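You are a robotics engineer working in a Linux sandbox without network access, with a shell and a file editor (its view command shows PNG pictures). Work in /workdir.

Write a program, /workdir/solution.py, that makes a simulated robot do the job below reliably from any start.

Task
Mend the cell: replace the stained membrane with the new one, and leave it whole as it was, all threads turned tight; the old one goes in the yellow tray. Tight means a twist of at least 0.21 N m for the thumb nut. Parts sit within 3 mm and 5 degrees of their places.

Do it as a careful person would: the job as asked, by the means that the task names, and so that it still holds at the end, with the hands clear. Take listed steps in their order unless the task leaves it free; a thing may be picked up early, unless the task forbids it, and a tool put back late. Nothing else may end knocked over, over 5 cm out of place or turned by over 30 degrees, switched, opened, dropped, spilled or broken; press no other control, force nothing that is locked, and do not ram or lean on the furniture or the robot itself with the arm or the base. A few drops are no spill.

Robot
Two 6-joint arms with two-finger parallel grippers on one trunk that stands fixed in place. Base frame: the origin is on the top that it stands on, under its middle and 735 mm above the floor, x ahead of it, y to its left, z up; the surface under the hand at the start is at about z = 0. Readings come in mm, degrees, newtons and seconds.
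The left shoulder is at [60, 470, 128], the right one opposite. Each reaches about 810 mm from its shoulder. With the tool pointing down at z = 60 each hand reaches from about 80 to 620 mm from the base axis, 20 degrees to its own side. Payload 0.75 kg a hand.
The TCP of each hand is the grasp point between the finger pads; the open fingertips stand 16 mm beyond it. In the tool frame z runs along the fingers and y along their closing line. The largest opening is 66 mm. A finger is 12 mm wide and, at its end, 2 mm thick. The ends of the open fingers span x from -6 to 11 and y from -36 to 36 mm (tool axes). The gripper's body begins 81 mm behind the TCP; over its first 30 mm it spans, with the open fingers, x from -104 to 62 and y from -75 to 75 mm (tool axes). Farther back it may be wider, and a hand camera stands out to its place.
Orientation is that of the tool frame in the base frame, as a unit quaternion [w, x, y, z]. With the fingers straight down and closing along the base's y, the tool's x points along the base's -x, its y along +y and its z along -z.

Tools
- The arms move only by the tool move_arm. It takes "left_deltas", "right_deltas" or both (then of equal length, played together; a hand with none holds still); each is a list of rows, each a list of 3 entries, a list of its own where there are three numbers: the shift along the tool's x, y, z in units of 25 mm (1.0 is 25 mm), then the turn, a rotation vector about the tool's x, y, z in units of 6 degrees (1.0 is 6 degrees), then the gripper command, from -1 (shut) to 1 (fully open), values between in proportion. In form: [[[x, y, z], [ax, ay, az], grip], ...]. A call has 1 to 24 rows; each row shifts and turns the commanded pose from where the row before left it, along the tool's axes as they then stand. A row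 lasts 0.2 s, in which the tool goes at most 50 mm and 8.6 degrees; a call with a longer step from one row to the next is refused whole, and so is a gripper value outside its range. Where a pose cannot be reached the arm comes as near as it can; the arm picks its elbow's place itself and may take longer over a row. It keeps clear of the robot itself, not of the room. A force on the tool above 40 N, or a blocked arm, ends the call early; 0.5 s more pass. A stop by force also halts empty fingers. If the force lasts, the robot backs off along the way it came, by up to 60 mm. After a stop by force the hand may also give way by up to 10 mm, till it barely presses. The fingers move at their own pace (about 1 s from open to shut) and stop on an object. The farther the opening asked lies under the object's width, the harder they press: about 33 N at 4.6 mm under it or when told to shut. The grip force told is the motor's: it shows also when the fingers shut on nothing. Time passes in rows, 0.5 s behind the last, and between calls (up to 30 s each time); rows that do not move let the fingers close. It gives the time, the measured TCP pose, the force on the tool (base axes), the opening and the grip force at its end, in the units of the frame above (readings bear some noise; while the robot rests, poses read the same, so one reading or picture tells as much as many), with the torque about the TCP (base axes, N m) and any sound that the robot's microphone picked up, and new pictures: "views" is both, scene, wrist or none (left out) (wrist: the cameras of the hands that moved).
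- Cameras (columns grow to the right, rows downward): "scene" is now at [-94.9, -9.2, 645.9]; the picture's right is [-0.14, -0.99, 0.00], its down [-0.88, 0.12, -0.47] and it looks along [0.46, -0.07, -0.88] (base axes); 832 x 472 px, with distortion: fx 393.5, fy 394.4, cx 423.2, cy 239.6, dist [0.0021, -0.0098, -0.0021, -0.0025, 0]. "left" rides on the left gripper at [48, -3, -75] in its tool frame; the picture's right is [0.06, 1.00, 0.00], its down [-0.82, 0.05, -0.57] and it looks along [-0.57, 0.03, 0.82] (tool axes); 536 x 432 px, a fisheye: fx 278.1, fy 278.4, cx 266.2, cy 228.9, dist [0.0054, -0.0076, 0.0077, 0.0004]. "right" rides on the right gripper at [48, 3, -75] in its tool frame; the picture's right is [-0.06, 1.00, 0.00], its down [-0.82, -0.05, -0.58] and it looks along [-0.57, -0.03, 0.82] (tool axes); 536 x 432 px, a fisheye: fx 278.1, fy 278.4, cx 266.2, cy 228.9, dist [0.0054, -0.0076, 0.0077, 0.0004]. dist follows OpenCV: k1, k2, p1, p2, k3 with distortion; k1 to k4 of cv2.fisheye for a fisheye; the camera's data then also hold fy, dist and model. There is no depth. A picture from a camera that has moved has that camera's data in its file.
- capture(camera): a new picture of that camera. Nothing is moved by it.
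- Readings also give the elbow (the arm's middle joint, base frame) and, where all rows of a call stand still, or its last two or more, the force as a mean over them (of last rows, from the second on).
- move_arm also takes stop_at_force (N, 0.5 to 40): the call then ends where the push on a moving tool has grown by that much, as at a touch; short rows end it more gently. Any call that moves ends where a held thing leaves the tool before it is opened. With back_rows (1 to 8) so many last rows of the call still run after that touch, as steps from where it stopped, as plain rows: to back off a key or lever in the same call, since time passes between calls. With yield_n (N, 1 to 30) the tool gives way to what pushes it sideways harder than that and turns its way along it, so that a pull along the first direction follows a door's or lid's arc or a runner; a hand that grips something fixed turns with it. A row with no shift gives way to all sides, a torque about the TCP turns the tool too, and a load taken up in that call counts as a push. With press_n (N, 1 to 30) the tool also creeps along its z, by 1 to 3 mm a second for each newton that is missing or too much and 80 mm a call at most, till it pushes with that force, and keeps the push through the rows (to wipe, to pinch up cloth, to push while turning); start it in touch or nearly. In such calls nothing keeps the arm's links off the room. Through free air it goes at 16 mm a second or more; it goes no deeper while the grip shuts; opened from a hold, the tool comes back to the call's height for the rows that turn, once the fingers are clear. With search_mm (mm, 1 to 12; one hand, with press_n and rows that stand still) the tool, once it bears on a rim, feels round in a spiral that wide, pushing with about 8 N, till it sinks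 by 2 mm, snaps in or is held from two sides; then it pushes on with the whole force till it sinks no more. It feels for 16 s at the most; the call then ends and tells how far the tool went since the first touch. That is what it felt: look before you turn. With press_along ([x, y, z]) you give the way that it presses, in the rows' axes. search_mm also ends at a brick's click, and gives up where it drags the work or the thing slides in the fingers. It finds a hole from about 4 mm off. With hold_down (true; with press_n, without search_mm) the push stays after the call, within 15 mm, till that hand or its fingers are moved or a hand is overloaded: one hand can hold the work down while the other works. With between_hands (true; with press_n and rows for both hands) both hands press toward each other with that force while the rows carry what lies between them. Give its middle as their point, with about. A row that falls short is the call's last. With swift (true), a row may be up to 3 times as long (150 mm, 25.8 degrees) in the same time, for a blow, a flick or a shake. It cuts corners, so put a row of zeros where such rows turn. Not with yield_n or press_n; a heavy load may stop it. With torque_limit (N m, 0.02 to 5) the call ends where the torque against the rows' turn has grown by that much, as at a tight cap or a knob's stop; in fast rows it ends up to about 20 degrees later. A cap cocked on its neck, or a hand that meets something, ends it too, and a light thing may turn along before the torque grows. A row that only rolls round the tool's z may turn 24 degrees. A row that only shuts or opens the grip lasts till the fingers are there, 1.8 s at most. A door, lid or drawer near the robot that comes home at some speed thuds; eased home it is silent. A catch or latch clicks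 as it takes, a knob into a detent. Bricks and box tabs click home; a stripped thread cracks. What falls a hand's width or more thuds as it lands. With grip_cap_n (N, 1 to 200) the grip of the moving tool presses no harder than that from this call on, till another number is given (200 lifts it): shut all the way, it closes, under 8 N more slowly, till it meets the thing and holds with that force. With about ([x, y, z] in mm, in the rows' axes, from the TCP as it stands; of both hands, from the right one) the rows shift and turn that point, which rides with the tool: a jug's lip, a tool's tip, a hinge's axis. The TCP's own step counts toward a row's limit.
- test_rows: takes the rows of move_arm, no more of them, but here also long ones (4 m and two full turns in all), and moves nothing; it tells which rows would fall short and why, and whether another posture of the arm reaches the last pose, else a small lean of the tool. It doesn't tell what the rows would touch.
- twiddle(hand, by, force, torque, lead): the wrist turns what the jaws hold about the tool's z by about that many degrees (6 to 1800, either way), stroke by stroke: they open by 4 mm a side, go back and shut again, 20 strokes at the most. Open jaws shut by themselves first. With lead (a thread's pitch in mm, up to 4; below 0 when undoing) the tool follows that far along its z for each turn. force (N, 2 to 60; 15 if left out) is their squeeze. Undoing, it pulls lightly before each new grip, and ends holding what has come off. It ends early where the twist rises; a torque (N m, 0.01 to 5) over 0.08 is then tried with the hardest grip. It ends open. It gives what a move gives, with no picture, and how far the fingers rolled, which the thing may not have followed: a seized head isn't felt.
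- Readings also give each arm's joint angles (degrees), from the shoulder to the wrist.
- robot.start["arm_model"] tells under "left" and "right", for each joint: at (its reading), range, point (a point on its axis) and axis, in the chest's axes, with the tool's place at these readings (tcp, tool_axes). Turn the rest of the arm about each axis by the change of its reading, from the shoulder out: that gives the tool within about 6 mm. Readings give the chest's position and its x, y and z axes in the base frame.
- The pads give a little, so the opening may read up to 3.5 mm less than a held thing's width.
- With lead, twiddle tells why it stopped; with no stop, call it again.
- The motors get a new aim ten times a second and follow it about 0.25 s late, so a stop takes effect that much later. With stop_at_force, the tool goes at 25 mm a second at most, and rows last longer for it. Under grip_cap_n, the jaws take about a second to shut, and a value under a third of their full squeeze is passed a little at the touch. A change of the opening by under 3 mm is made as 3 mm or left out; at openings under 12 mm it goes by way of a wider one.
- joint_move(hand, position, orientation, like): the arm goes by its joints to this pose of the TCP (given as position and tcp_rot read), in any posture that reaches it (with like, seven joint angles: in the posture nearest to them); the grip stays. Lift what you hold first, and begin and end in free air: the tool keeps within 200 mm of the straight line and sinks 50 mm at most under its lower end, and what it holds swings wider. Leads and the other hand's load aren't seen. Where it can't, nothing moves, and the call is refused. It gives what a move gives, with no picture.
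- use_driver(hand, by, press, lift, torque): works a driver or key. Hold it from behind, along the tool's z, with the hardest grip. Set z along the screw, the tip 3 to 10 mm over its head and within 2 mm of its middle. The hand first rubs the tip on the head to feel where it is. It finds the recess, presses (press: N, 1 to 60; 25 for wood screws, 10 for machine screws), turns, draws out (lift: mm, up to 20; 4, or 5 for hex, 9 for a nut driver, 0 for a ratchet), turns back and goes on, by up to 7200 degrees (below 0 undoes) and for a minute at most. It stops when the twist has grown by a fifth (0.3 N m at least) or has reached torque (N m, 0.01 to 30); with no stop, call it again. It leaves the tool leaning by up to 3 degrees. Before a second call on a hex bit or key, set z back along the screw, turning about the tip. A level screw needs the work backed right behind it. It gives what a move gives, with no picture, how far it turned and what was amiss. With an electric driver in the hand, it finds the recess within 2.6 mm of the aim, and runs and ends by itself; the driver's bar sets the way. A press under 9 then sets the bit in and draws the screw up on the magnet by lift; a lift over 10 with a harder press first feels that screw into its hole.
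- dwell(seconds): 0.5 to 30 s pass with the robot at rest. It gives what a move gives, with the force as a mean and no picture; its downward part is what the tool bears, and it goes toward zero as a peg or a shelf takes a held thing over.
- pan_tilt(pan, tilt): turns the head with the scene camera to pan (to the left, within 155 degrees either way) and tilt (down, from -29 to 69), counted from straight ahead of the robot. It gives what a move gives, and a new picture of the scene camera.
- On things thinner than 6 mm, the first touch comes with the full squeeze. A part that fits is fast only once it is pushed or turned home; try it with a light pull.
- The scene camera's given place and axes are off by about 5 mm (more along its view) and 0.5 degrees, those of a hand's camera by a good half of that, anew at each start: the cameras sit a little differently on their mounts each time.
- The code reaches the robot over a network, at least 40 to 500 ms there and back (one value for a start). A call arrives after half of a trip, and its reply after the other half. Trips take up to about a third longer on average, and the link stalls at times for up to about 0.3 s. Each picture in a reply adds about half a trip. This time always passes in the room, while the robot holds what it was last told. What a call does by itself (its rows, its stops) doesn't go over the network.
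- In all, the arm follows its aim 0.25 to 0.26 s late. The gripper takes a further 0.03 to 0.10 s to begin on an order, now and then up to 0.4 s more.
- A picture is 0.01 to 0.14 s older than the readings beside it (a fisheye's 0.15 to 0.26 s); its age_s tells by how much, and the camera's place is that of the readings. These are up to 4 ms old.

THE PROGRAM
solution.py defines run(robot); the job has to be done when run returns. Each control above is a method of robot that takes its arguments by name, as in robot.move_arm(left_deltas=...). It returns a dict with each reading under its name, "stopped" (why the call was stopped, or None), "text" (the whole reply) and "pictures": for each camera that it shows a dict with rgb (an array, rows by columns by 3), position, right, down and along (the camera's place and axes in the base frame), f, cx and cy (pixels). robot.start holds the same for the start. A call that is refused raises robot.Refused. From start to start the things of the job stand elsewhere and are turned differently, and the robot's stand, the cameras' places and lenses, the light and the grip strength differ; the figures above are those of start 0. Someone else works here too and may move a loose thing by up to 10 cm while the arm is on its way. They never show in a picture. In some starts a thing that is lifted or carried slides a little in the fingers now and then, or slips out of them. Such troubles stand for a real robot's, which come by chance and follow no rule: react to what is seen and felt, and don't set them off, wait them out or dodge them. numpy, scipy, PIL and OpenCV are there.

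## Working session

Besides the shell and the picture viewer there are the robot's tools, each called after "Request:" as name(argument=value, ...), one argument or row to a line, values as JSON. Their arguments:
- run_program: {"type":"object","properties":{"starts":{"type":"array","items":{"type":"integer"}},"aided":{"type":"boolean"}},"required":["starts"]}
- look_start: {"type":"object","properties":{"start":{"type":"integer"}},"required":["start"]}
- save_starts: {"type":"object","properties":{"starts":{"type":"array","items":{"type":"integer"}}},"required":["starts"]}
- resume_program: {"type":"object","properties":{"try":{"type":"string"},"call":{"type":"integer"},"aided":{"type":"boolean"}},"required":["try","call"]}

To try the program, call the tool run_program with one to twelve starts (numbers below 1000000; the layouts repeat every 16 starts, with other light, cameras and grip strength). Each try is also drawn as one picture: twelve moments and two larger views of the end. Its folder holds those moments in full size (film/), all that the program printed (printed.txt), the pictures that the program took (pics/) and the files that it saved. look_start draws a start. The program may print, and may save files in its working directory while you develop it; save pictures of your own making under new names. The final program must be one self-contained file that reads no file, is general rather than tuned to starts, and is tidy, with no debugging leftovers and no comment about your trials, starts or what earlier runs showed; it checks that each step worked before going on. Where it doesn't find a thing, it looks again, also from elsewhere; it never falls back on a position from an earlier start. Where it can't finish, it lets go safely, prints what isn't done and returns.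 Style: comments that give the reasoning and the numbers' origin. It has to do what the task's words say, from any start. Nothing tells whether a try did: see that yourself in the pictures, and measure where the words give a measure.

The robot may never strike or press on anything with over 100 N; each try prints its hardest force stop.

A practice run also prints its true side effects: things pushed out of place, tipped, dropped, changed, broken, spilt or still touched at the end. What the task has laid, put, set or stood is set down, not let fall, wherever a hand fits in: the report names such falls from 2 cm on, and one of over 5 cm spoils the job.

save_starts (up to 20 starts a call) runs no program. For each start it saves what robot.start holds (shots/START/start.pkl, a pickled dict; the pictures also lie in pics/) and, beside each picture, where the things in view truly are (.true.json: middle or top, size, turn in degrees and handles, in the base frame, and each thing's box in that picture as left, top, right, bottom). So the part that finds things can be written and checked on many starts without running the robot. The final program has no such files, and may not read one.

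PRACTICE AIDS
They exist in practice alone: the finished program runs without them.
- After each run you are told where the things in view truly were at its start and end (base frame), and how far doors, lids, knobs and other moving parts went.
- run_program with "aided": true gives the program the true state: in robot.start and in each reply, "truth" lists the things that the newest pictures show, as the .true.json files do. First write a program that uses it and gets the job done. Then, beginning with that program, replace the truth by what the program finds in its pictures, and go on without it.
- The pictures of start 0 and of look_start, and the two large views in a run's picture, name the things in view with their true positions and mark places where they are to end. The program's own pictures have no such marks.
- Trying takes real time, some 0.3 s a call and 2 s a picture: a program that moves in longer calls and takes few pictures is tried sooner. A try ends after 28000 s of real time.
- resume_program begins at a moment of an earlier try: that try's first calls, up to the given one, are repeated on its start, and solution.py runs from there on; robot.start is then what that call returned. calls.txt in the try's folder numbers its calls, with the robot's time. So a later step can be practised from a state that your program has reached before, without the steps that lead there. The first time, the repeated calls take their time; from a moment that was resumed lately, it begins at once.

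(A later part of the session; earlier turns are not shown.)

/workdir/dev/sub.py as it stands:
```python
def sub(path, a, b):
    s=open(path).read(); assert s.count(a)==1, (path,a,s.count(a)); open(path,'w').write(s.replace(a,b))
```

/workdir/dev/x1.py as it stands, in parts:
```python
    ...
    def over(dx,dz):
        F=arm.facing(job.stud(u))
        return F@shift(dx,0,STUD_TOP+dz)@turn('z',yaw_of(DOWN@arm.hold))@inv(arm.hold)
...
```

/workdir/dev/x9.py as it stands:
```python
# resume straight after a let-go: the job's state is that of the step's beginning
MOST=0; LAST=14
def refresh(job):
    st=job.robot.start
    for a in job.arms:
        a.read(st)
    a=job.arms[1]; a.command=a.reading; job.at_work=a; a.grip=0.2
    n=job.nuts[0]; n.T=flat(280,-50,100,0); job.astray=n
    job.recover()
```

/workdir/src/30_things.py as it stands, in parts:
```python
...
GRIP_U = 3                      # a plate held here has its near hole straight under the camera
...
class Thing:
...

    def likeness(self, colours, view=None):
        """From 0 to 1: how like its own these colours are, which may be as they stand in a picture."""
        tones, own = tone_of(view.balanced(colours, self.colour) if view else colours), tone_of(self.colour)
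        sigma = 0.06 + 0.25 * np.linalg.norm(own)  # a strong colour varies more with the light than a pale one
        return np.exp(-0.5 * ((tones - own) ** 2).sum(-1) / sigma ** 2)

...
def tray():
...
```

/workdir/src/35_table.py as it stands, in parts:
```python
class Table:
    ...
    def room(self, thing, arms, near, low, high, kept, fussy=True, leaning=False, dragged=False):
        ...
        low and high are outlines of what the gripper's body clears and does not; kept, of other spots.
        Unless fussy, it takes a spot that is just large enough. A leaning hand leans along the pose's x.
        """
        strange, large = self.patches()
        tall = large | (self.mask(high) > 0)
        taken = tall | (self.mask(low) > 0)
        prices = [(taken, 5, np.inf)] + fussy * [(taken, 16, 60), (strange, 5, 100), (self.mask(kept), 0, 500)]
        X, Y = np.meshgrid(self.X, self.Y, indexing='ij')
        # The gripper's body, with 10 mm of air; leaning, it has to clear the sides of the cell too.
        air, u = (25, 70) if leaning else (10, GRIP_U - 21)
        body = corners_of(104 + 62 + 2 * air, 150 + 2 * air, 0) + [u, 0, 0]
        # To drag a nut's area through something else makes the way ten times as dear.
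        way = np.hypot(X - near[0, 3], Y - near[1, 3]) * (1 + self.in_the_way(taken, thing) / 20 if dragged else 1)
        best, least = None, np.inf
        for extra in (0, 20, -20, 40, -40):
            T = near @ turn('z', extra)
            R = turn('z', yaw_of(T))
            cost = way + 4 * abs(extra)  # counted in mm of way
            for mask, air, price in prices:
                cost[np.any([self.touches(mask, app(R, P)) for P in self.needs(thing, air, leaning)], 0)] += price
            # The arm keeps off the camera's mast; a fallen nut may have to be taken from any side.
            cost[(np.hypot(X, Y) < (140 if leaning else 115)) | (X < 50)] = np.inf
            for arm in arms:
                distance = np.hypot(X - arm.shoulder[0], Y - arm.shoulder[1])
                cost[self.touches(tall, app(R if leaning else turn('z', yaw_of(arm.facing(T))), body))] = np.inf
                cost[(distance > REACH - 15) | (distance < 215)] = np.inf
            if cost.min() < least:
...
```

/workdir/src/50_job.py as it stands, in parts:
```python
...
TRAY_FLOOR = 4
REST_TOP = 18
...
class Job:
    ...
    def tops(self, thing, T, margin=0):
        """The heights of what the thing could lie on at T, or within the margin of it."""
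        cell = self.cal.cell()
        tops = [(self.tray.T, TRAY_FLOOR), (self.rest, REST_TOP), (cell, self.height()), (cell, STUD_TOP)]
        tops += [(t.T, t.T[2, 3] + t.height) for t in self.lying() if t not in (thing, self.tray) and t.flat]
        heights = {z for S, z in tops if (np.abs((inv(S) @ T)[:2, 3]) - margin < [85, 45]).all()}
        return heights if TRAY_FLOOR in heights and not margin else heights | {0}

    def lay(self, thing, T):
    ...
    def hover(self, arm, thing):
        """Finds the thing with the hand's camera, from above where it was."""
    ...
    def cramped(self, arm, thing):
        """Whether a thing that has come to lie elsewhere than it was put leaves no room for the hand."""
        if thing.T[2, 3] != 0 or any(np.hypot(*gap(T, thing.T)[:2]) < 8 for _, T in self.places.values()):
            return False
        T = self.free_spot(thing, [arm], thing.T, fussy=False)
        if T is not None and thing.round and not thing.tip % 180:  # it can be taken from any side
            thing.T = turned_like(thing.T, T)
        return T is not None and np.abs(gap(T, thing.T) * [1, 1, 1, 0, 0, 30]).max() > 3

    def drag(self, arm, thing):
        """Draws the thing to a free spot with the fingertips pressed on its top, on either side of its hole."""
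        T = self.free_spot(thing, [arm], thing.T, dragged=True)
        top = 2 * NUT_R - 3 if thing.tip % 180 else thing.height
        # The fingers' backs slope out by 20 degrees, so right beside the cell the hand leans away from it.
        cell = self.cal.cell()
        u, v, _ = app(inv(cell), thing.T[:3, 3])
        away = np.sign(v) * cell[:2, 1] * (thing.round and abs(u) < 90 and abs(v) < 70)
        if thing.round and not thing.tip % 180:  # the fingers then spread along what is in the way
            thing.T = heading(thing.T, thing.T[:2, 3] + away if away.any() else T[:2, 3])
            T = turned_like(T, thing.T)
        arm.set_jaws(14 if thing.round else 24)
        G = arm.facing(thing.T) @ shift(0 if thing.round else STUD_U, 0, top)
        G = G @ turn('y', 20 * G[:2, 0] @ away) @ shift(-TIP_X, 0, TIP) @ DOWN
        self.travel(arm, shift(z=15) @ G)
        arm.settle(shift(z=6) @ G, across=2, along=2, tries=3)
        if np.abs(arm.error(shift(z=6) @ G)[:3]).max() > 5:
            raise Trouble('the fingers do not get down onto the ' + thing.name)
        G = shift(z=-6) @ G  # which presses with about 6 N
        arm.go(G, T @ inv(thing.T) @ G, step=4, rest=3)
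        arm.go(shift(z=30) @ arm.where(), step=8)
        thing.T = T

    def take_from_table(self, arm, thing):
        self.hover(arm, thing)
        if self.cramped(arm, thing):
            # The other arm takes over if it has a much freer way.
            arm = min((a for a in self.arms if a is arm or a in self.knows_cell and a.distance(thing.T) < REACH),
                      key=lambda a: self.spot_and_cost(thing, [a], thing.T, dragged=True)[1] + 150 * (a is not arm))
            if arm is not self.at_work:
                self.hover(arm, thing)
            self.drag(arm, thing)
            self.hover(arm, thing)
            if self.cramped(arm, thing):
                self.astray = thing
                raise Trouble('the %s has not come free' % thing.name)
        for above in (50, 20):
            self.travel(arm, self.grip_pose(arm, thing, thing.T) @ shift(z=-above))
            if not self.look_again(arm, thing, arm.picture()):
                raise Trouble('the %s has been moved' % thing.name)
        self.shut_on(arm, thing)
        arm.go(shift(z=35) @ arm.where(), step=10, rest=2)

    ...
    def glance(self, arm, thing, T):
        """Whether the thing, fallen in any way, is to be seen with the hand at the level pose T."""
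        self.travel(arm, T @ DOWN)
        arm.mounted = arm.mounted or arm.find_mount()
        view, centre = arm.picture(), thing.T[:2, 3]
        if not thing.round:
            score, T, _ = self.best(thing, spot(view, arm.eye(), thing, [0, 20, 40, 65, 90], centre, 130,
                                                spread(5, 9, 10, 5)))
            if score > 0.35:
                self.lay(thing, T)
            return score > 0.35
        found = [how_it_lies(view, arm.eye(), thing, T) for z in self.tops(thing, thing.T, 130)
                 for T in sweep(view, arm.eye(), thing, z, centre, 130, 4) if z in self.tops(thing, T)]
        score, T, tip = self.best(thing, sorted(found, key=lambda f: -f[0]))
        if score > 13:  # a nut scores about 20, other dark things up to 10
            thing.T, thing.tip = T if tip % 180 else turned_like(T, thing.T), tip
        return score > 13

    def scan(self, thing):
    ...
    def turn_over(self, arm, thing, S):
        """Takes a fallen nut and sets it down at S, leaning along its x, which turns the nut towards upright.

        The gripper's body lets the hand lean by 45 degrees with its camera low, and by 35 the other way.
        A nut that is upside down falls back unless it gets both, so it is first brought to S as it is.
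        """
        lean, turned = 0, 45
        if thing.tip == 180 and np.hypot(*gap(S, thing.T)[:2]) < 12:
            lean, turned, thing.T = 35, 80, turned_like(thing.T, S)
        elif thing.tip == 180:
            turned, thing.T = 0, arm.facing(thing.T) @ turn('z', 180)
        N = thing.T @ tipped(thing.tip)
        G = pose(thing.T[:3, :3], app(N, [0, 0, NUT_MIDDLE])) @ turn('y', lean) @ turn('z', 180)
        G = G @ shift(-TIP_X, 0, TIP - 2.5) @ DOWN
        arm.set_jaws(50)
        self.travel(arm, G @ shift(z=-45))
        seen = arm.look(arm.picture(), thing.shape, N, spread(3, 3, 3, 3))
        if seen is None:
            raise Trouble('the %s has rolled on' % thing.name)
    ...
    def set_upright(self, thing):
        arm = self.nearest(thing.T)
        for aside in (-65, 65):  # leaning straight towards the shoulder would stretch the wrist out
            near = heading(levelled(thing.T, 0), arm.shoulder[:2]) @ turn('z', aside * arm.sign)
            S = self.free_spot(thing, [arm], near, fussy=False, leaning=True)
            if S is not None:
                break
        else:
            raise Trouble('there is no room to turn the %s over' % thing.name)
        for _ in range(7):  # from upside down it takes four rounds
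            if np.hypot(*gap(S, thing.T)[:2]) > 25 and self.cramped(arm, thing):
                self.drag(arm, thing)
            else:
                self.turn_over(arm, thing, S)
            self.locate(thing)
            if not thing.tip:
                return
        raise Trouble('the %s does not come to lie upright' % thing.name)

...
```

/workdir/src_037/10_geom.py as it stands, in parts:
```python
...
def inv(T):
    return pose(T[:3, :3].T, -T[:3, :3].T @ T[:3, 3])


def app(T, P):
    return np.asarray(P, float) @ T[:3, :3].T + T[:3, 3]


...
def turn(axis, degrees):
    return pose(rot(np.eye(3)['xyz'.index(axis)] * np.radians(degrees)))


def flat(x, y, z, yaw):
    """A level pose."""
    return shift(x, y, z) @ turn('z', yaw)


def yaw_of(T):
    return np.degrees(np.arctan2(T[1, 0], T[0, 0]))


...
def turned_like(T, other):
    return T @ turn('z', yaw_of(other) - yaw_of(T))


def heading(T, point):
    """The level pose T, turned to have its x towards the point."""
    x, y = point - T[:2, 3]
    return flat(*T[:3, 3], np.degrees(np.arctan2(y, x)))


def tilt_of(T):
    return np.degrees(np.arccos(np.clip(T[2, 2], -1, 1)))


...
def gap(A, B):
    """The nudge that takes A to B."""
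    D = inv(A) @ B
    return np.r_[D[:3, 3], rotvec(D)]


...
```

```bash
cd /workdir; grep -v "lies [0-9]\.\| lies -" runs/043_start1018/log.txt | sed -n 1,175p | cut -c1-190
```

```text
[544 0] RECOVER after 
[545 1295]   jaws 51.7 -> 51.9 0.1 at [288.8 -30.4 140.5] F [-1.9 -4.5 -0.4] Mz -0.05
[548 1301]     lies 16.1 [267.36 -73.14   0.  ] yaw 0.03 tilt [0. 0.] 0 true [260.0, -73.0] z0.0 yaw -78.0 tilt 0
[548 1301]     lies 16.1 [267.51 -73.2    0.  ] yaw 0.05 tilt [0. 0.] 0 true [260.0, -73.0] z0.0 yaw -78.0 tilt 0
[548 1301]     lies 16.0 [267.49 -73.1    0.  ] yaw 0.05 tilt [0. 0.] 0 true [260.0, -73.0] z0.0 yaw -78.0 tilt 0
[548 1301]     lies 16.3 [267.42 -72.94   0.  ] yaw 0.04 tilt [0. 0.] 0 true [260.0, -73.0] z0.0 yaw -78.0 tilt 0
[550 1321]     lies 12.8 [267.47 -73.04   0.  ] yaw 0.00 tilt [0. 0.] 0 true [260.0, -73.0] z0.0 yaw -78.0 tilt 0
[550 1321]     lies 12.7 [267.67 -73.11   0.  ] yaw 0.02 tilt [0. 0.] 0 true [260.0, -73.0] z0.0 yaw -78.0 tilt 0
[550 1321]     lies 12.7 [267.56 -72.93   0.  ] yaw 0.02 tilt [0. 0.] 0 true [260.0, -73.0] z0.0 yaw -78.0 tilt 0
[550 1321]     lies 12.6 [267.63 -73.19   0.  ] yaw 0.02 tilt [0. 0.] 0 true [260.0, -73.0] z0.0 yaw -78.0 tilt 0
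[552 1354]     lies 11.9 [267.5 -72.8   0. ] yaw -0.02 tilt [0. 0.] 0 true [260.0, -73.0] z0.0 yaw -78.0 tilt 0
[552 1354]     lies 11.9 [267.68 -72.76   0.  ] yaw 0.00 tilt [0. 0.] 0 true [260.0, -73.0] z0.0 yaw -78.0 tilt 0
[552 1354]     lies 12.0 [267.58 -72.89   0.  ] yaw 0.00 tilt [0. 0.] 0 true [260.0, -73.0] z0.0 yaw -78.0 tilt 0
[552 1354]     lies 12.1 [267.27 -72.89   0.  ] yaw -0.03 tilt [0. 0.] 0 true [260.0, -73.0] z0.0 yaw -78.0 tilt 0
[554 1380]     lies 13.2 [267.6  -73.33   0.  ] yaw 0.06 tilt [0. 0.] 0 true [260.0, -73.0] z0.0 yaw -78.0 tilt 0
[554 1380]     lies 13.1 [267.34 -72.97   0.  ] yaw 0.07 tilt [0. 0.] 0 true [260.0, -73.0] z0.0 yaw -78.0 tilt 0
[556 1407]     lies 15.5 [267.13 -73.32   0.  ] yaw 0.01 tilt [0. 0.] 0 true [260.0, -73.0] z0.0 yaw -78.0 tilt 0
[556 1407]     lies 15.5 [267.3  -73.38   0.  ] yaw 0.03 tilt [0. 0.] 0 true [260.0, -73.0] z0.0 yaw -78.0 tilt 0
[556 1407]     lies 15.4 [267.29 -73.28   0.  ] yaw 0.02 tilt [0. 0.] 0 true [260.0, -73.0] z0.0 yaw -78.0 tilt 0
[556 1407]     lies 15.5 [267.23 -73.47   0.  ] yaw 0.02 tilt [0. 0.] 0 true [260.0, -73.0] z0.0 yaw -78.0 tilt 0
[558 1442]   spot yellow tray 0.67 (0.31) [ 235.4 -299.4    0. ] yaw 89.9 z 0 true [230.0, -300.0] z0.0 yaw -90.0 tilt 0
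[558 1442] STEP 13 screw on the first thumb nut
[560 1450]   spot first thumb nut 0.57 (0.09) [267.5 -72.9   2. ] yaw -0.0 z 0 true [260.0, -73.0] z0.0 yaw -78.0 tilt 0
[560 1450]   look thing OK q 0.69 n 50 chi 0 [-0.5 -0.2  0.1] [ 0.  -0.1 -0. ] [266.9 -73.    0.1]
[564 1466]   settle False 3 err [0.3 0.6 2.3] [ 0.4 -0.3  0. ] trim [-4.1 -1.  -0.8] [ 0.1  0.3 -0. ]
[567 1475] PRINT drag right first thumb nut 0 [267. -73.] -> [ 202. -122.]
[569 1477]   spot first thumb nut 0.62 (0.20) [ 126.4 -186.3   -0.2] yaw -0.0 z 0 true [120.0, -186.0] z0.0 yaw -81.0 tilt 0
[569 1477] PRINT Trouble while trying to screw on the first thumb nut: the first thumb nut is not where it was.
[569 1477] RECOVER after 
[570 1480]   jaws 53.8 -> 53.8 0.0 at [ 202.7 -124.1  132.2] F [-1.2 -0.2 -4.2] Mz -0.08
[573 1484]     lies 20.3 [ 126.37 -186.41    0.  ] yaw 0.01 tilt [0. 0.] 0 true [120.0, -186.0] z0.0 yaw -81.0 tilt 0
[573 1484]     lies 20.2 [250.05 -82.29   0.  ] yaw -160.14 tilt [0. 0.] 90 true [244.0, -82.0] z-5.0 yaw -68.0 tilt 90
[573 1484]     lies 19.8 [249.64 -82.46   0.  ] yaw -160.09 tilt [0. 0.] 90 true [244.0, -82.0] z-5.0 yaw -68.0 tilt 90
[573 1484]     lies 10.4 [278.66 -80.25   0.  ] yaw 1.62 tilt [0. 0.] 46 true [244.0, -82.0] z-5.0 yaw -68.0 tilt 90
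[575 1506]     lies 19.3 [249.03 -82.9    0.  ] yaw -159.75 tilt [0. 0.] 90 true [244.0, -82.0] z-5.0 yaw -68.0 tilt 90
[575 1506]     lies 13.5 [ 126.31 -186.47    0.  ] yaw 0.04 tilt [0. 0.] 0 true [120.0, -186.0] z0.0 yaw -81.0 tilt 0
[578 1546]   settle True 2 err [ 0.1 -0.5  0.4] [-0.1 -0.1  0.1] trim [-4.   1.1  1.2] [0.3 0.3 0.1]
[581 1556] PRINT drag right first thumb nut 90 [249. -83.] -> [ 194. -156.]
[583 1558]     lies 20.0 [ 126.44 -185.81    0.  ] yaw 0.02 tilt [0. 0.] 0 true [120.0, -186.0] z0.0 yaw -81.0 tilt 0
[583 1558]     lies 21.5 [242.8  -93.12   0.  ] yaw 0.01 tilt [0. 0.] 180 true [234.0, -94.0] z0.0 yaw -11.0 tilt 180
[583 1558]     lies 16.4 [ 312.48 -111.22    0.  ] yaw -0.09 tilt [0. 0.] 46 true [234.0, -94.0] z0.0 yaw -11.0 tilt 180
[583 1558]     lies 21.0 [242.36 -93.39   0.  ] yaw 0.01 tilt [0. 0.] 180 true [234.0, -94.0] z0.0 yaw -11.0 tilt 180
[585 1578]     lies 27.4 [242.01 -94.1    0.  ] yaw 0.03 tilt [0. 0.] 180 true [234.0, -94.0] z0.0 yaw -11.0 tilt 180
[585 1578]     lies 10.5 [ 310.14 -118.96    0.  ] yaw 0.42 tilt [0. 0.] 46 true [234.0, -94.0] z0.0 yaw -11.0 tilt 180
[585 1578]     lies 13.0 [133.31  37.68  18.  ] yaw 99.05 tilt [0. 0.] 46 true [234.0, -94.0] z0.0 yaw -11.0 tilt 180
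[588 1608]   settle True 2 err [0.3 1.5 1. ] [ 0.2 -0.3 -0. ] trim [-4.4 -0.6  0.6] [ 0.3  0.2 -0. ]
[591 1618] PRINT drag right first thumb nut 180 [242. -94.] -> [ 194. -156.]
[593 1620]     lies 22.6 [ 196.41 -151.22    0.  ] yaw 0.02 tilt [0. 0.] 180 true [189.0, -152.0] z0.0 yaw -12.0 tilt 180
[593 1620]     lies 26.5 [ 126.42 -185.35    0.  ] yaw 0.03 tilt [0. 0.] 0 true [120.0, -186.0] z0.0 yaw -81.0 tilt 0
[595 1638]     lies 23.1 [ 195.85 -151.38    0.  ] yaw 0.02 tilt [0. 0.] 180 true [189.0, -152.0] z0.0 yaw -12.0 tilt 180
[595 1638]     lies 25.6 [ 125.85 -185.51    0.  ] yaw 0.04 tilt [0. 0.] 0 true [120.0, -186.0] z0.0 yaw -81.0 tilt 0
[597 1659]   settle True 1 err [-0.9  0.9 -1.2] [-0.4  0.2  0.1] trim [-4.4 -0.6  0.6] [ 0.3  0.2 -0. ]
[600 1671] PRINT drag right first thumb nut 180 [ 196. -151.] -> [ 122. -248.]
[602 1674]     lies 17.4 [ 124.96 -193.04    0.  ] yaw -0.01 tilt [0. 0.] 0 true [120.0, -186.0] z0.0 yaw -81.0 tilt 0
[602 1674]     lies 21.8 [ 124.33 -246.28    0.  ] yaw 0.02 tilt [0. 0.] 180 true [121.0, -238.0] z0.0 yaw -11.0 tilt 179
[602 1674]     lies 16.7 [ 124.74 -193.55    0.  ] yaw -0.02 tilt [0. 0.] 0 true [120.0, -186.0] z0.0 yaw -81.0 tilt 0
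[602 1674]     lies 21.2 [ 124.21 -246.39    0.  ] yaw 0.03 tilt [0. 0.] 180 true [121.0, -238.0] z0.0 yaw -11.0 tilt 179
[604 1695]     lies 17.6 [ 125.19 -191.73    0.  ] yaw -0.04 tilt [0. 0.] 0 true [120.0, -186.0] z0.0 yaw -81.0 tilt 0
[604 1695]     lies 19.8 [ 124.49 -245.24    0.  ] yaw 0.03 tilt [0. 0.] 180 true [121.0, -238.0] z0.0 yaw -11.0 tilt 179
[604 1695]     lies 16.9 [ 124.98 -192.23    0.  ] yaw -0.04 tilt [0. 0.] 0 true [120.0, -186.0] z0.0 yaw -81.0 tilt 0
[604 1695]     lies 19.4 [ 124.39 -245.38    0.  ] yaw 0.04 tilt [0. 0.] 180 true [121.0, -238.0] z0.0 yaw -11.0 tilt 179
[604 1695]   turn_over 180 [ 124.49 -245.24    0.  ] yaw -127.39 tilt [0. 0.] to [170. -54.]
[606 1719]   look thing OK q 0.69 n 72 chi 1 [-2.5  0.9 -1.1] [-0.9 -1.1 -0. ] [ 125.2 -242.8   18.1]
[609 1728]   settle True 2 err [-0.2 -1.2  0.1] [-0.2 -0.1  0.3] trim [-6.5  0.2 -1. ] [-0.   0.6 -0.2]
[610 1730]   jaws 0 -> 26.4 33.0 at [ 127.7 -239.3   18.5] F [3.1 2.5 0.2] Mz 0.09
[614 1744]   settle True 2 err [-0.4  0.2  1. ] [ 0.  -0.1  0.2] trim [-5.7  0.2  1.6] [ 0.5  0.7 -0.3]
[616 1749]   jaws 50 -> 50.5 0.0 at [169.3 -49.   18.3] F [ 1.4  1.9 -0.2] Mz 0.0
[619 1754]     lies 24.7 [170.25 -51.73   0.  ] yaw 0.01 tilt [0. 0.] 180 true [163.0, -53.0] z0.0 yaw 45.0 tilt 180
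[619 1754]     lies 13.3 [ 126.2  -186.12    0.  ] yaw -0.03 tilt [0. 0.] 0 true [120.0, -186.0] z0.0 yaw -81.0 tilt 0
[619 1754]     lies 12.8 [137.95  58.42   0.  ] yaw 98.13 tilt [0. 0.] 46 true [163.0, -53.0] z0.0 yaw 45.0 tilt 180
[619 1754]     lies 19.0 [134.65  39.64  18.  ] yaw 99.20 tilt [0. 0.] 46 true [163.0, -53.0] z0.0 yaw 45.0 tilt 180
[619 1754]     lies 18.9 [141.38  40.87  18.  ] yaw 97.79 tilt [0. 0.] 46 true [163.0, -53.0] z0.0 yaw 45.0 tilt 180
[621 1776]     lies 23.4 [170.31 -51.99   0.  ] yaw 0.03 tilt [0. 0.] 180 true [163.0, -53.0] z0.0 yaw 45.0 tilt 180
[621 1776]     lies 11.7 [130.89  37.42  18.  ] yaw 99.40 tilt [0. 0.] 46 true [163.0, -53.0] z0.0 yaw 45.0 tilt 180
[621 1776]     lies 12.5 [141.96  39.07  18.  ] yaw 99.33 tilt [0. 0.] 46 true [163.0, -53.0] z0.0 yaw 45.0 tilt 180
[621 1776]   turn_over 180 [170.31 -51.99   0.  ] yaw 108.95 tilt [0. 0.] to [170. -54.]
[623 1796]   roll 32 -> -0.4 at [176.1 -76.3 127.1] F [ 0.2  2.8 -2.2] Mz 0.12 open 50.0
[626 1802]   look thing OK q 0.71 n 72 chi 1 [-0.9 -2.4  0.6] [0.8 1.7 0. ] [168.4 -53.5  16.5]
[629 1812]   settle True 2 err [-0.5 -0.5 -0.8] [-0.3  0.3 -0. ] trim [-4.9  0.6  0.4] [ 0.5  0.5 -0.3]
[630 1814]   jaws 0 -> 26.2 32.7 at [171.8 -61.9  15.7] F [ 0.2 -0.4  0. ] Mz -0.04
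[633 1820]   roll -113 -> 0.6 at [171.5 -60.7 134.1] F [1.8 5.2 1.5] Mz 0.04 open 26.2
[635 1827]   settle True 1 err [ 0.4 -0.9 -1. ] [-0.3 -0.1  0.1] trim [-4.9  0.6  0.4] [ 0.5  0.5 -0.3]
[637 1831]   jaws 50 -> 50.4 0.0 at [172.5 -61.7  24.9] F [-0.9 -1.1 -0.3] Mz 0.11
[640 1836]     lies 13.4 [ 125.84 -186.11    0.  ] yaw -0.04 tilt [0. 0.] 0 true [120.0, -186.0] z0.0 yaw -81.0 tilt 0
[640 1836]     lies 13.3 [174.1  -53.32   0.  ] yaw 108.23 tilt [0. 0.] 90 true [168.0, -57.0] z-4.0 yaw -161.0 tilt 90
[640 1836]     lies 12.1 [138.01  58.38   0.  ] yaw 98.57 tilt [0. 0.] 46 true [168.0, -57.0] z-4.0 yaw -161.0 tilt 90
[640 1836]     lies 14.9 [127.84  39.03  18.  ] yaw 98.97 tilt [0. 0.] 46 true [168.0, -57.0] z-4.0 yaw -161.0 tilt 90
[640 1836]     lies 18.0 [141.19  41.02  18.  ] yaw 98.08 tilt [0. 0.] 46 true [168.0, -57.0] z-4.0 yaw -161.0 tilt 90
[642 1860]     lies 14.1 [174.65 -53.47   0.  ] yaw 106.61 tilt [0. 0.] 90 true [168.0, -57.0] z-4.0 yaw -161.0 tilt 90
[642 1860]     lies 16.0 [108.68 134.84   0.  ] yaw 98.59 tilt [0. 0.] 46 true [168.0, -57.0] z-4.0 yaw -161.0 tilt 90
[646 1889]   settle False 3 err [-0.3 21.3  8.2] [0.8 0.  0.2] trim [-4.9  0.6  0.4] [ 0.5  0.5 -0.3]
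[646 1889] PRINT drag right first thumb nut 46 [109. 135.] -> [109. 135.]
[646 1889] PRINT Trouble while trying to screw on the first thumb nut: the fingers do not get down onto the first thumb nut.
[646 1889] RECOVER after 
[647 1891]   jaws 25.7 -> 25.6 0.1 at [108.2 116.8  40.6] F [ -1.8 -10.9  -3. ] Mz -0.03
[651 1902]     lies 13.7 [108.04  64.42  18.  ] yaw -78.03 tilt [0. 0.] 46 true [168.0, -57.0] z-4.0 yaw -161.0 tilt 90
[651 1902]     lies 14.9 [128.94  69.18  18.  ] yaw -78.05 tilt [0. 0.] 46 true [168.0, -57.0] z-4.0 yaw -161.0 tilt 90
[653 1929]     lies 21.5 [168.76 -61.59   0.  ] yaw 111.15 tilt [0. 0.] 90 true [168.0, -57.0] z-4.0 yaw -161.0 tilt 90
[653 1929]   turn_over 90 [168.76 -61.59   0.  ] yaw 111.15 tilt [0. 0.] to [144. -58.]
[656 1958]   look thing OK q 0.55 n 68 chi 9 [-0.2 -7.4  5.3] [ 1.3 -0.9 -0. ] [177.9 -64.8  14.4]
[658 1964]   settle True 1 err [-0.4 -0.6  0.6] [-0.1  0.3 -0.1] trim [-4.9  0.6  0.4] [ 0.5  0.5 -0.3]
[659 1966]   jaws 0 -> 26.6 33.0 at [172.3 -50.6  26.6] F [-0.8  2.5  0.3] Mz -0.07
[662 1976]   settle True 1 err [0.1 0.2 0.4] [-0.2 -0.  -0.4] trim [-4.9  0.6  0.4] [ 0.5  0.5 -0.3]
[664 1981]   jaws 50 -> 49.6 0.0 at [148.3 -62.   25.6] F [ 0.4  0.6 -0.2] Mz -0.03
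[667 1986]     lies 20.0 [ 126.3  -186.23    0.  ] yaw -0.09 tilt [0. 0.] 0 true [120.0, -186.0] z0.0 yaw -81.0 tilt 0
[667 1986]     lies 16.3 [149.65 -53.45   0.  ] yaw 110.84 tilt [0. 0.] 46 true [143.0, -56.0] z-6.0 yaw -165.0 tilt 48
[667 1986]     lies 12.2 [137.95  58.03   0.  ] yaw 98.72 tilt [0. 0.] 46 true [143.0, -56.0] z-6.0 yaw -165.0 tilt 48
[667 1986]     lies 17.7 [132.25  39.57  18.  ] yaw 98.69 tilt [0. 0.] 46 true [143.0, -56.0] z-6.0 yaw -165.0 tilt 48
[667 1986]     lies 17.5 [138.15  40.39  18.  ] yaw 98.22 tilt [0. 0.] 46 true [143.0, -56.0] z-6.0 yaw -165.0 tilt 48
[669 2009]     lies 18.2 [149.62 -55.1    0.  ] yaw 114.40 tilt [0. 0.] 46 true [143.0, -56.0] z-6.0 yaw -165.0 tilt 48
[669 2009]     lies 16.3 [108.71 134.66   0.  ] yaw 97.97 tilt [0. 0.] 46 true [143.0, -56.0] z-6.0 yaw -165.0 tilt 48
[669 2009]     lies 14.8 [130.8  138.18   0.  ] yaw 99.21 tilt [0. 0.] 46 true [143.0, -56.0] z-6.0 yaw -165.0 tilt 48
[669 2009]     lies 15.4 [116.59 122.96  18.  ] yaw 98.83 tilt [0. 0.] 46 true [143.0, -56.0] z-6.0 yaw -165.0 tilt 48
[669 2009]     lies 15.8 [130.8  125.32  18.  ] yaw 99.14 tilt [0. 0.] 46 true [143.0, -56.0] z-6.0 yaw -165.0 tilt 48
[669 2009]   turn_over 46 [149.62 -55.1    0.  ] yaw 114.40 tilt [0. 0.] to [144. -58.]
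[671 2029]   look thing OK q 0.58 n 63 chi 0 [ 1.2 -0.1  0.4] [ 0.8  1.  -0. ] [152.6 -61.6   5.6]
[674 2039]   settle True 2 err [ 0.1  0.5 -0.1] [ 0.3  0.1 -0.2] trim [-7.1  1.2  0.4] [ 0.2  0.8 -0.2]
[675 2040]   jaws 0 -> 26.4 33.1 at [148.  -51.5  27.3] F [ 0.2  1.4 -0.5] Mz 0.03
[678 2050]   settle True 1 err [ 1.2 -0.6  0.1] [-0.1 -0.1 -0.3] trim [-7.1  1.2  0.4] [ 0.2  0.8 -0.2]
[680 2054]   jaws 50 -> 50.4 0.0 at [147.6 -61.7  23.4] F [0.8 0.3 1.6] Mz 0.01
[683 2059]     lies 20.3 [146.51 -54.75   0.  ] yaw 0.00 tilt [0. 0.] 0 true [139.0, -55.0] z0.0 yaw -162.0 tilt 0
[683 2059]     lies 20.1 [ 126.42 -186.36    0.  ] yaw -0.08 tilt [0. 0.] 0 true [120.0, -186.0] z0.0 yaw -81.0 tilt 0
[683 2059]     lies 12.0 [137.57  57.72   0.  ] yaw 98.49 tilt [0. 0.] 46 true [139.0, -55.0] z0.0 yaw -162.0 tilt 0
[683 2059]     lies 17.0 [131.28  38.87  18.  ] yaw 98.78 tilt [0. 0.] 46 true [139.0, -55.0] z0.0 yaw -162.0 tilt 0
[683 2059]     lies 18.0 [139.84  40.46  18.  ] yaw 98.50 tilt [0. 0.] 46 true [139.0, -55.0] z0.0 yaw -162.0 tilt 0
[685 2082]     lies 19.3 [146.32 -54.45   0.  ] yaw -0.01 tilt [0. 0.] 0 true [139.0, -55.0] z0.0 yaw -162.0 tilt 0
[685 2082]     lies 13.5 [ 126.22 -186.09    0.  ] yaw -0.07 tilt [0. 0.] 0 true [120.0, -186.0] z0.0 yaw -81.0 tilt 0
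[685 2082]     lies 13.1 [133.29  37.86  18.  ] yaw 98.83 tilt [0. 0.] 46 true [139.0, -55.0] z0.0 yaw -162.0 tilt 0
[685 2082]     lies 13.9 [139.99  39.19  18.  ] yaw 98.17 tilt [0. 0.] 46 true [139.0, -55.0] z0.0 yaw -162.0 tilt 0
[687 2110]   spot yellow tray 0.68 (0.30) [ 235.4 -299.4   -0. ] yaw 89.9 z 0 true [230.0, -300.0] z0.0 yaw -90.0 tilt 0
[689 2117]   spot first thumb nut 0.81 (0.10) [146.4 -54.7  -0.1] yaw 0.0 z 0 true [139.0, -55.0] z0.0 yaw -162.0 tilt 0
[689 2117]   look thing OK q 0.85 n 50 chi 0 [-0.6  0.  -0.1] [ 0.  -0.1 -0. ] [146.7 -55.3  -0. ]
[692 2129]   settle True 2 err [0.  0.1 1.1] [ 0.3 -0.1  0.1] trim [-7.4  0.1  2.2] [ 0.1  0.9 -0.2]
[695 2139] PRINT drag right first thumb nut 0 [147. -55.] -> [ 206. -134.]
[697 2142]   spot first thumb nut 0.77 (0.65) [ 203.6 -130.2   -0. ] yaw 0.0 z 0 true [197.0, -131.0] z0.0 yaw -161.0 tilt 0
[697 2142]   look thing OK q 0.85 n 50 chi 0 [ 0.5 -0.1 -0. ] [ 0.   0.1 -0. ] [ 203.8 -130.6   -0. ]
[697 2142] PRINT Trouble while trying to screw on the first thumb nut: the first thumb nut has not come free.
[697 2142] RECOVER after 
[698 2145]   jaws 54.0 -> 54.0 0.1 at [ 207.6 -133.8  135.3] F [ 1.   1.3 -4.1] Mz -0.05
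[701 2149]     lies 19.8 [ 203.79 -129.99    0.  ] yaw 0.00 tilt [0. 0.] 0 true [197.0, -131.0] z0.0 yaw -161.0 tilt 0
[701 2149]     lies 15.4 [ 125.26 -185.77    0.  ] yaw -0.02 tilt [0. 0.] 0 true [120.0, -186.0] z0.0 yaw -81.0 tilt 0
[701 2149]     lies 14.9 [ 125.7  -185.76    0.  ] yaw -0.01 tilt [0. 0.] 0 true [120.0, -186.0] z0.0 yaw -81.0 tilt 0
[703 2167]     lies 19.6 [ 203.74 -130.32    0.  ] yaw -0.00 tilt [0. 0.] 0 true [197.0, -131.0] z0.0 yaw -161.0 tilt 0
[703 2167]     lies 15.7 [ 125.4  -186.24    0.  ] yaw -0.07 tilt [0. 0.] 0 true [120.0, -186.0] z0.0 yaw -81.0 tilt 0
[703 2167]     lies 19.6 [ 203.79 -130.46    0.  ] yaw -0.02 tilt [0. 0.] 0 true [197.0, -131.0] z0.0 yaw -161.0 tilt 0
[705 2188]   spot yellow tray 0.68 (0.31) [ 235.4 -299.4   -0. ] yaw 89.9 z 0 true [230.0, -300.0] z0.0 yaw -90.0 tilt 0
[707 2194]   spot first thumb nut 0.80 (0.65) [ 203.5 -130.1    0.4] yaw 0.0 z 0 true [197.0, -131.0] z0.0 yaw -161.0 tilt 0
[707 2194]   look thing OK q 0.86 n 50 chi 0 [ 0.4 -0.   0. ] [ 0.   0.1 -0. ] [ 203.8 -130.5    0. ]
[709 2206]   settle True 1 err [ 0.1  0.1 -1.7] [ 0.1 -0.4  0.1] trim [-7.4  0.1  2.2] [ 0.1  0.9 -0.2]
[711 2212] PRINT drag right first thumb nut 0 [ 204. -131.] -> [ 206. -130.]
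[713 2214]   spot first thumb nut 0.74 (0.50) [ 205.4 -128.2    0.1] yaw -0.0 z 0 true [198.0, -128.0] z0.0 yaw -161.0 tilt 0
[713 2214]   look thing OK q 0.85 n 50 chi 0 [-0.3 -0.  -0. ] [ 0.  -0.1  0. ] [ 205.1 -128.3   -0. ]
[713 2214] PRINT Trouble while trying to screw on the first thumb nut: the first thumb nut has not come free.
[713 2214] RECOVER after 
[714 2217]   jaws 54.0 -> 54.0 0.1 at [ 206.  -131.1  134.3] F [ 1.2  0.4 -3.7] Mz 0.08
[717 2221]     lies 25.6 [ 126.51 -186.11    0.  ] yaw 0.01 tilt [0. 0.] 0 true [120.0, -186.0] z0.0 yaw -81.0 tilt 0
[717 2221]     lies 17.4 [ 205.46 -128.24    0.  ] yaw -0.00 tilt [0. 0.] 0 true [198.0, -128.0] z0.0 yaw -161.0 tilt 0
[717 2221]     lies 14.3 [279.52 -80.49   0.  ] yaw 2.87 tilt [0. 0.] 46 true [198.0, -128.0] z0.0 yaw -161.0 tilt 0
[719 2242]     lies 17.4 [ 205.27 -128.61    0.  ] yaw 0.01 tilt [0. 0.] 0 true [198.0, -128.0] z0.0 yaw -161.0 tilt 0
[719 2242]     lies 23.2 [ 126.34 -186.49    0.  ] yaw -0.01 tilt [0. 0.] 0 true [120.0, -186.0] z0.0 yaw -81.0 tilt 0
[719 2242]     lies 10.2 [294.57 -94.45   0.  ] yaw -1.58 tilt [0. 0.] 46 true [198.0, -128.0] z0.0 yaw -161.0 tilt 0
[721 2265]   spot yellow tray 0.67 (0.32) [ 235.4 -299.4   -0. ] yaw 89.9 z 0 true [230.0, -300.0] z0.0 yaw -90.0 tilt 0
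[723 2271]   spot first thumb nut 0.75 (0.56) [ 205.5 -128.8    0.4] yaw -0.0 z 0 true [198.0, -128.0] z0.0 yaw -161.0 tilt 0
[723 2271]   look thing OK q 0.85 n 50 chi 0 [-0.3  0.   0. ] [-0.  -0.1  0. ] [ 205.2 -128.9    0. ]
[725 2281]   settle True 1 err [ 0.8 -0.6 -1.8] [ 0.  -0.5  0.2] trim [-7.4  0.1  2.2] [ 0.1  0.9 -0.2]
[727 2287] PRINT drag right first thumb nut 0 [ 205. -129.] -> [ 194. -154.]
[729 2289]   spot first thumb nut 0.80 (0.71) [ 125.8 -185.8    0.6] yaw 0.0 z 0 true [120.0, -186.0] z0.0 yaw -81.0 tilt 0
[729 2289]   look thing OK q 0.84 n 50 chi 0 [0.2 0.  0. ] [-0.   0.1  0. ] [ 196.4 -150.9    0. ]
[729 2289] PRINT Trouble while trying to screw on the first thumb nut: the first thumb nut has not come free.
[729 2289] RECOVER after 
[730 2292]   jaws 54.0 -> 54.0 0.0 at [ 194.3 -153.9  134.6] F [-0.4  0.4 -4.6] Mz 0.0
[733 2295]     lies 19.5 [ 196.9  -150.66    0.  ] yaw 0.00 tilt [0. 0.] 0 true [189.0, -151.0] z0.0 yaw -161.0 tilt 0
[733 2295]     lies 26.1 [ 126.45 -185.66    0.  ] yaw 0.04 tilt [0. 0.] 0 true [120.0, -186.0] z0.0 yaw -81.0 tilt 0
[735 2312]     lies 18.7 [ 196.69 -150.69    0.  ] yaw 0.01 tilt [0. 0.] 0 true [189.0, -151.0] z0.0 yaw -161.0 tilt 0
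[735 2312]     lies 25.7 [ 126.28 -185.65    0.  ] yaw 0.04 tilt [0. 0.] 0 true [120.0, -186.0] z0.0 yaw -81.0 tilt 0
```

View /workdir/runs/043_start1018/film.png

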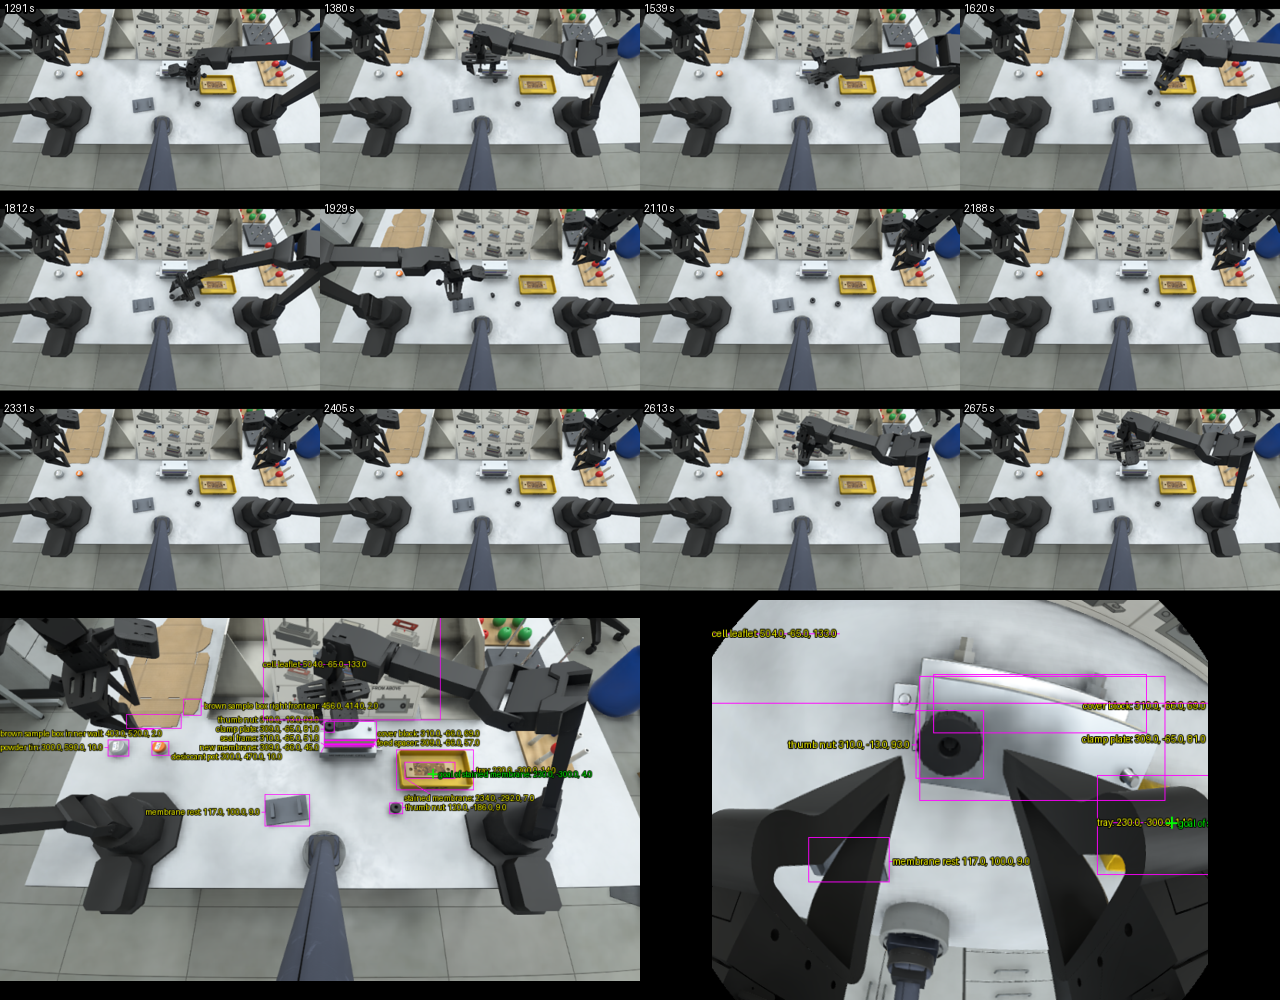

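```bash
cd /workdir; python3 - <<'E'
import sys; sys.path.insert(0,'dev')
from sub import sub
J='src/50_job.py'; Tb='src/35_table.py'
sub(Tb,'''        # The gripper's body, with 10 mm of air; leaning, it has to clear the sides of the cell too.
        air, u = (25, 70) if leaning else (10, GRIP_U - 21)
''','''        # The gripper's body. Leaning, it has to clear the sides of the cell too; a dragged thing stops short.
        air, u = (25, 70) if leaning else (20 if dragged else 10, GRIP_U - 21)
''')
sub(Tb,'''        best, least = None, np.inf
        for extra in (0, 20, -20, 40, -40):
            T = near @ turn('z', extra)
            R = turn('z', yaw_of(T))
            cost = way + 4 * abs(extra)  # counted in mm of way
''','''        turns, per_degree = (0, 20, -20, 40, -40), 4  # counted in mm of way
        if thing.any_side and not leaning and (dragged or not fussy):
            turns, per_degree = range(-80, 100, 20), 0.01
        best, least = None, np.inf
        for extra in turns:
            T = near @ turn('z', extra)
            R = turn('z', yaw_of(T))
            cost = way + per_degree * abs(extra)
''')
sub('src/30_things.py','''    def likeness(self, colours, view=None):''','''    @property
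    def any_side(self):
        """Whether it can be taken from any side."""
        return self.round and self.tip in (0, 180)

    def likeness(self, colours, view=None):''')
sub(J,'''        if T is not None and thing.round and not thing.tip % 180:  # it can be taken from any side
''','''        if T is not None and thing.any_side:
''')
sub(J,'''        heights = {z for S, z in tops if (np.abs((inv(S) @ T)[:2, 3]) - margin < [85, 45]).all()}
        return heights if TRAY_FLOOR in heights and not margin else heights | {0}
''','''        heights = {z for S, z in tops if over(S, T, 170 + 2 * margin, 90 + 2 * margin)}
        covered = over(self.tray.T, T, 170, 90) or over(self.rest, T, 110, 70) or over(cell, T, 160, 69)
        return heights if covered and not margin else heights | {0}
''')
sub('src/10_geom.py','''def tilt_of(T):''','''def over(S, T, length, width):
    """Whether T lies over the rectangle of this size about S."""
    return (np.abs((inv(S) @ T)[:2, 3]) < [length / 2, width / 2]).all()


def tilt_of(T):''')
sub(J,'''    def drag(self, arm, thing):''','''    def off_the_cell(self, thing):
        """For a nut right beside the cell, the way straight out from that; else zero.

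        The fingers' backs slope out by 20 degrees, so the hand has to lean that way by as much.
        """
        cell = self.cal.cell()
        return np.sign((inv(cell) @ thing.T)[1, 3]) * cell[:2, 1] * (thing.round and over(cell, thing.T, 180, 136))

    def drag(self, arm, thing):''')
sub(J,'''        # The fingers' backs slope out by 20 degrees, so right beside the cell the hand leans away from it.
        cell = self.cal.cell()
        u, v, _ = app(inv(cell), thing.T[:3, 3])
        away = np.sign(v) * cell[:2, 1] * (thing.round and abs(u) < 90 and abs(v) < 70)
        if thing.round and not thing.tip % 180:  # the fingers then spread along what is in the way
''','''        away = self.off_the_cell(thing)
        if thing.any_side:  # the fingers then spread along what is in the way
''')
sub(J,'''    def take_from_table(self, arm, thing):
        self.hover(arm, thing)
        if self.cramped(arm, thing):
''','''    def take_from_table(self, arm, thing):
        self.hover(arm, thing)
        if self.off_the_cell(thing).any() and thing.T[2, 3] == 0:  # under a leaning hand, a drag would tip it
            self.set_upright(thing)
            self.hover(arm, thing)
        if self.cramped(arm, thing):
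''')
sub(J,'''        A nut that is upside down falls back unless it gets both, so it is first brought to S as it is.
        """
        lean, turned = 0, 45
        if thing.tip == 180 and np.hypot''','''        A nut that is upside down falls back unless it gets both, so it is first brought to S as it is.
        So is one that stands upright beside the cell.
        """
        lean, turned = 0, 45
        if thing.tip == 0:
            lean, turned, thing.T = -20, 0, heading(thing.T, thing.T[:2, 3] - self.off_the_cell(thing))
        elif thing.tip == 180 and np.hypot''')
sub(J,'''            if np.hypot(*gap(S, thing.T)[:2]) > 25 and self.cramped(arm, thing):''','''            if thing.tip and np.hypot(*gap(S, thing.T)[:2]) > 25 and self.cramped(arm, thing):''')
sub(J,'''        score, T, tip = self.best(thing, sorted(found, key=lambda f: -f[0]))
        if score > 13:  # a nut scores about 20, other dark things up to 10
            thing.T, thing.tip = T if tip % 180 else turned_like(T, thing.T), tip
        return score > 13
''','''        # A nut scores about 20, other dark things up to 10, but the ribs of the membrane's rest up to 19.
        found = [(score * (0.6 if T[2, 3] == REST_TOP else 1), T, tip) for score, T, tip in found]
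        score, T, tip = self.best(thing, sorted(found, key=lambda f: -f[0]))
        if score > 12:
            thing.T, thing.tip = T if tip % 180 else turned_like(T, thing.T), tip
        return score > 12
''')
sub('dev/x9.py',"flat(280,-50,100,0)","flat(280,-50,100,-90)")
E
python3 dev/lint.py; dev/build.sh 041_start1018/ck_13.pkl dev/x7.py dev/x9.py
```

```text
undefined set()
unused defs set() unused attrs set() unused names {'PER_ARM', 'MOST_TRIM'}
unknown attrs set()
long lines []
built
```

Request:
resume_program(
  try="041_start1018",
  call=558,
  aided=true,
)

```text
start 1018: the program ran to its end; ended at 1609 s after 85 calls; force stops 0; side effects: none; picture: runs/044_start1018/film.png
truly, at the start (base frame, mm): new membrane middle [117.0, 100.0, 21.0], turned -81.0 degrees; seal frame middle [310.0, -65.0, 51.0], turned -90.0 degrees; feed spacer middle [310.0, -65.0, 57.0], turned -90.0 degrees; cover block middle [310.0, -65.0, 69.0], turned -90.0 degrees; clamp plate middle [310.0, -65.0, 81.0], turned -90.0 degrees; thumb nut middle [310.0, -13.0, 93.0], turned -90.0 degrees; thumb nut middle [310.0, -117.0, 93.0], turned -90.0 degrees; stained membrane middle [310.0, -65.0, 45.0], turned -90.0 degrees; yellow tray inside top [230.0, -300.0, 4.0], turned -90.0 degrees; brown sample box inner wall middle [403.0, 520.0, 2.0], turned to 0.0 degrees (shut 90.0, open 0.0); brown sample box wall top middle [430.0, 520.0, 2.0], turned to -0.0 degrees (shut 90.0, open 0.0); desiccant pot middle [300.0, 470.0, 10.0], turned 175.0 degrees; oxygen stem middle [445.0, -600.0, 53.0], turned 90.0 degrees; oxygen stem middle [382.0, -600.0, 53.0], turned 90.0 degrees; brown sample box front wall middle [458.0, 520.0, 2.0], turned to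 -0.0 degrees (shut 90.0, open 0.0); brown sample box right front ear middle [456.0, 414.0, 2.0], turned to -0.0 degrees (shut 90.0, open 0.0)
truly, at the end (base frame, mm): new membrane middle [309.0, -66.0, 45.0], turned -90.0 degrees; seal frame middle [310.0, -65.0, 51.0], turned -90.0 degrees; feed spacer middle [309.0, -66.0, 57.0], turned -90.0 degrees; cover block middle [310.0, -66.0, 69.0], turned -90.0 degrees; clamp plate middle [309.0, -66.0, 81.0], turned -90.0 degrees; thumb nut middle [310.0, -13.0, 93.0], turned 15.0 degrees; thumb nut middle [120.0, -186.0, 9.0], turned -81.0 degrees; stained membrane middle [234.0, -292.0, 7.0], turned -90.0 degrees; yellow tray inside top [230.0, -300.0, 4.0], turned -90.0 degrees; cell leaflet middle [504.0, -65.0, 133.0], turned -90.0 degrees; membrane rest middle [117.0, 100.0, 9.0], turned -81.0 degrees; desiccant pot middle [300.0, 470.0, 10.0], turned 175.0 degrees; tray middle [230.0, -300.0, 14.0], turned -90.0 degrees; powder tin middle [300.0, 590.0, 10.0], turned -170.0 degrees; brown sample box right front ear middle [456.0, 414.0, 2.0], turned to -0.0 degrees (shut 90.0, open 0.0); brown sample box inner wall middle [403.0, 520.0, 2.0], turned to 0.0 degrees (shut 90.0, open 0.0)
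truly, parts that move: brown sample box inner wall turns from 90 (shut) to 0 (open) degrees: 0 at the start, 0 to 0 on the way, 0 at the end; brown sample box wall top turns from 90 (shut) to 0 (open) degrees: -0 at the start, -0 to -0 on the way, -0 at the end; brown sample box front wall turns from 90 (shut) to 0 (open) degrees: -0 at the start, -0 to -0 on the way, -0 at the end; brown sample box right front ear turns from 90 (shut) to 0 (open) degrees: -0 at the start, -0 to -0 on the way, -0 at the end
[629] s13 The cell is mended.
```

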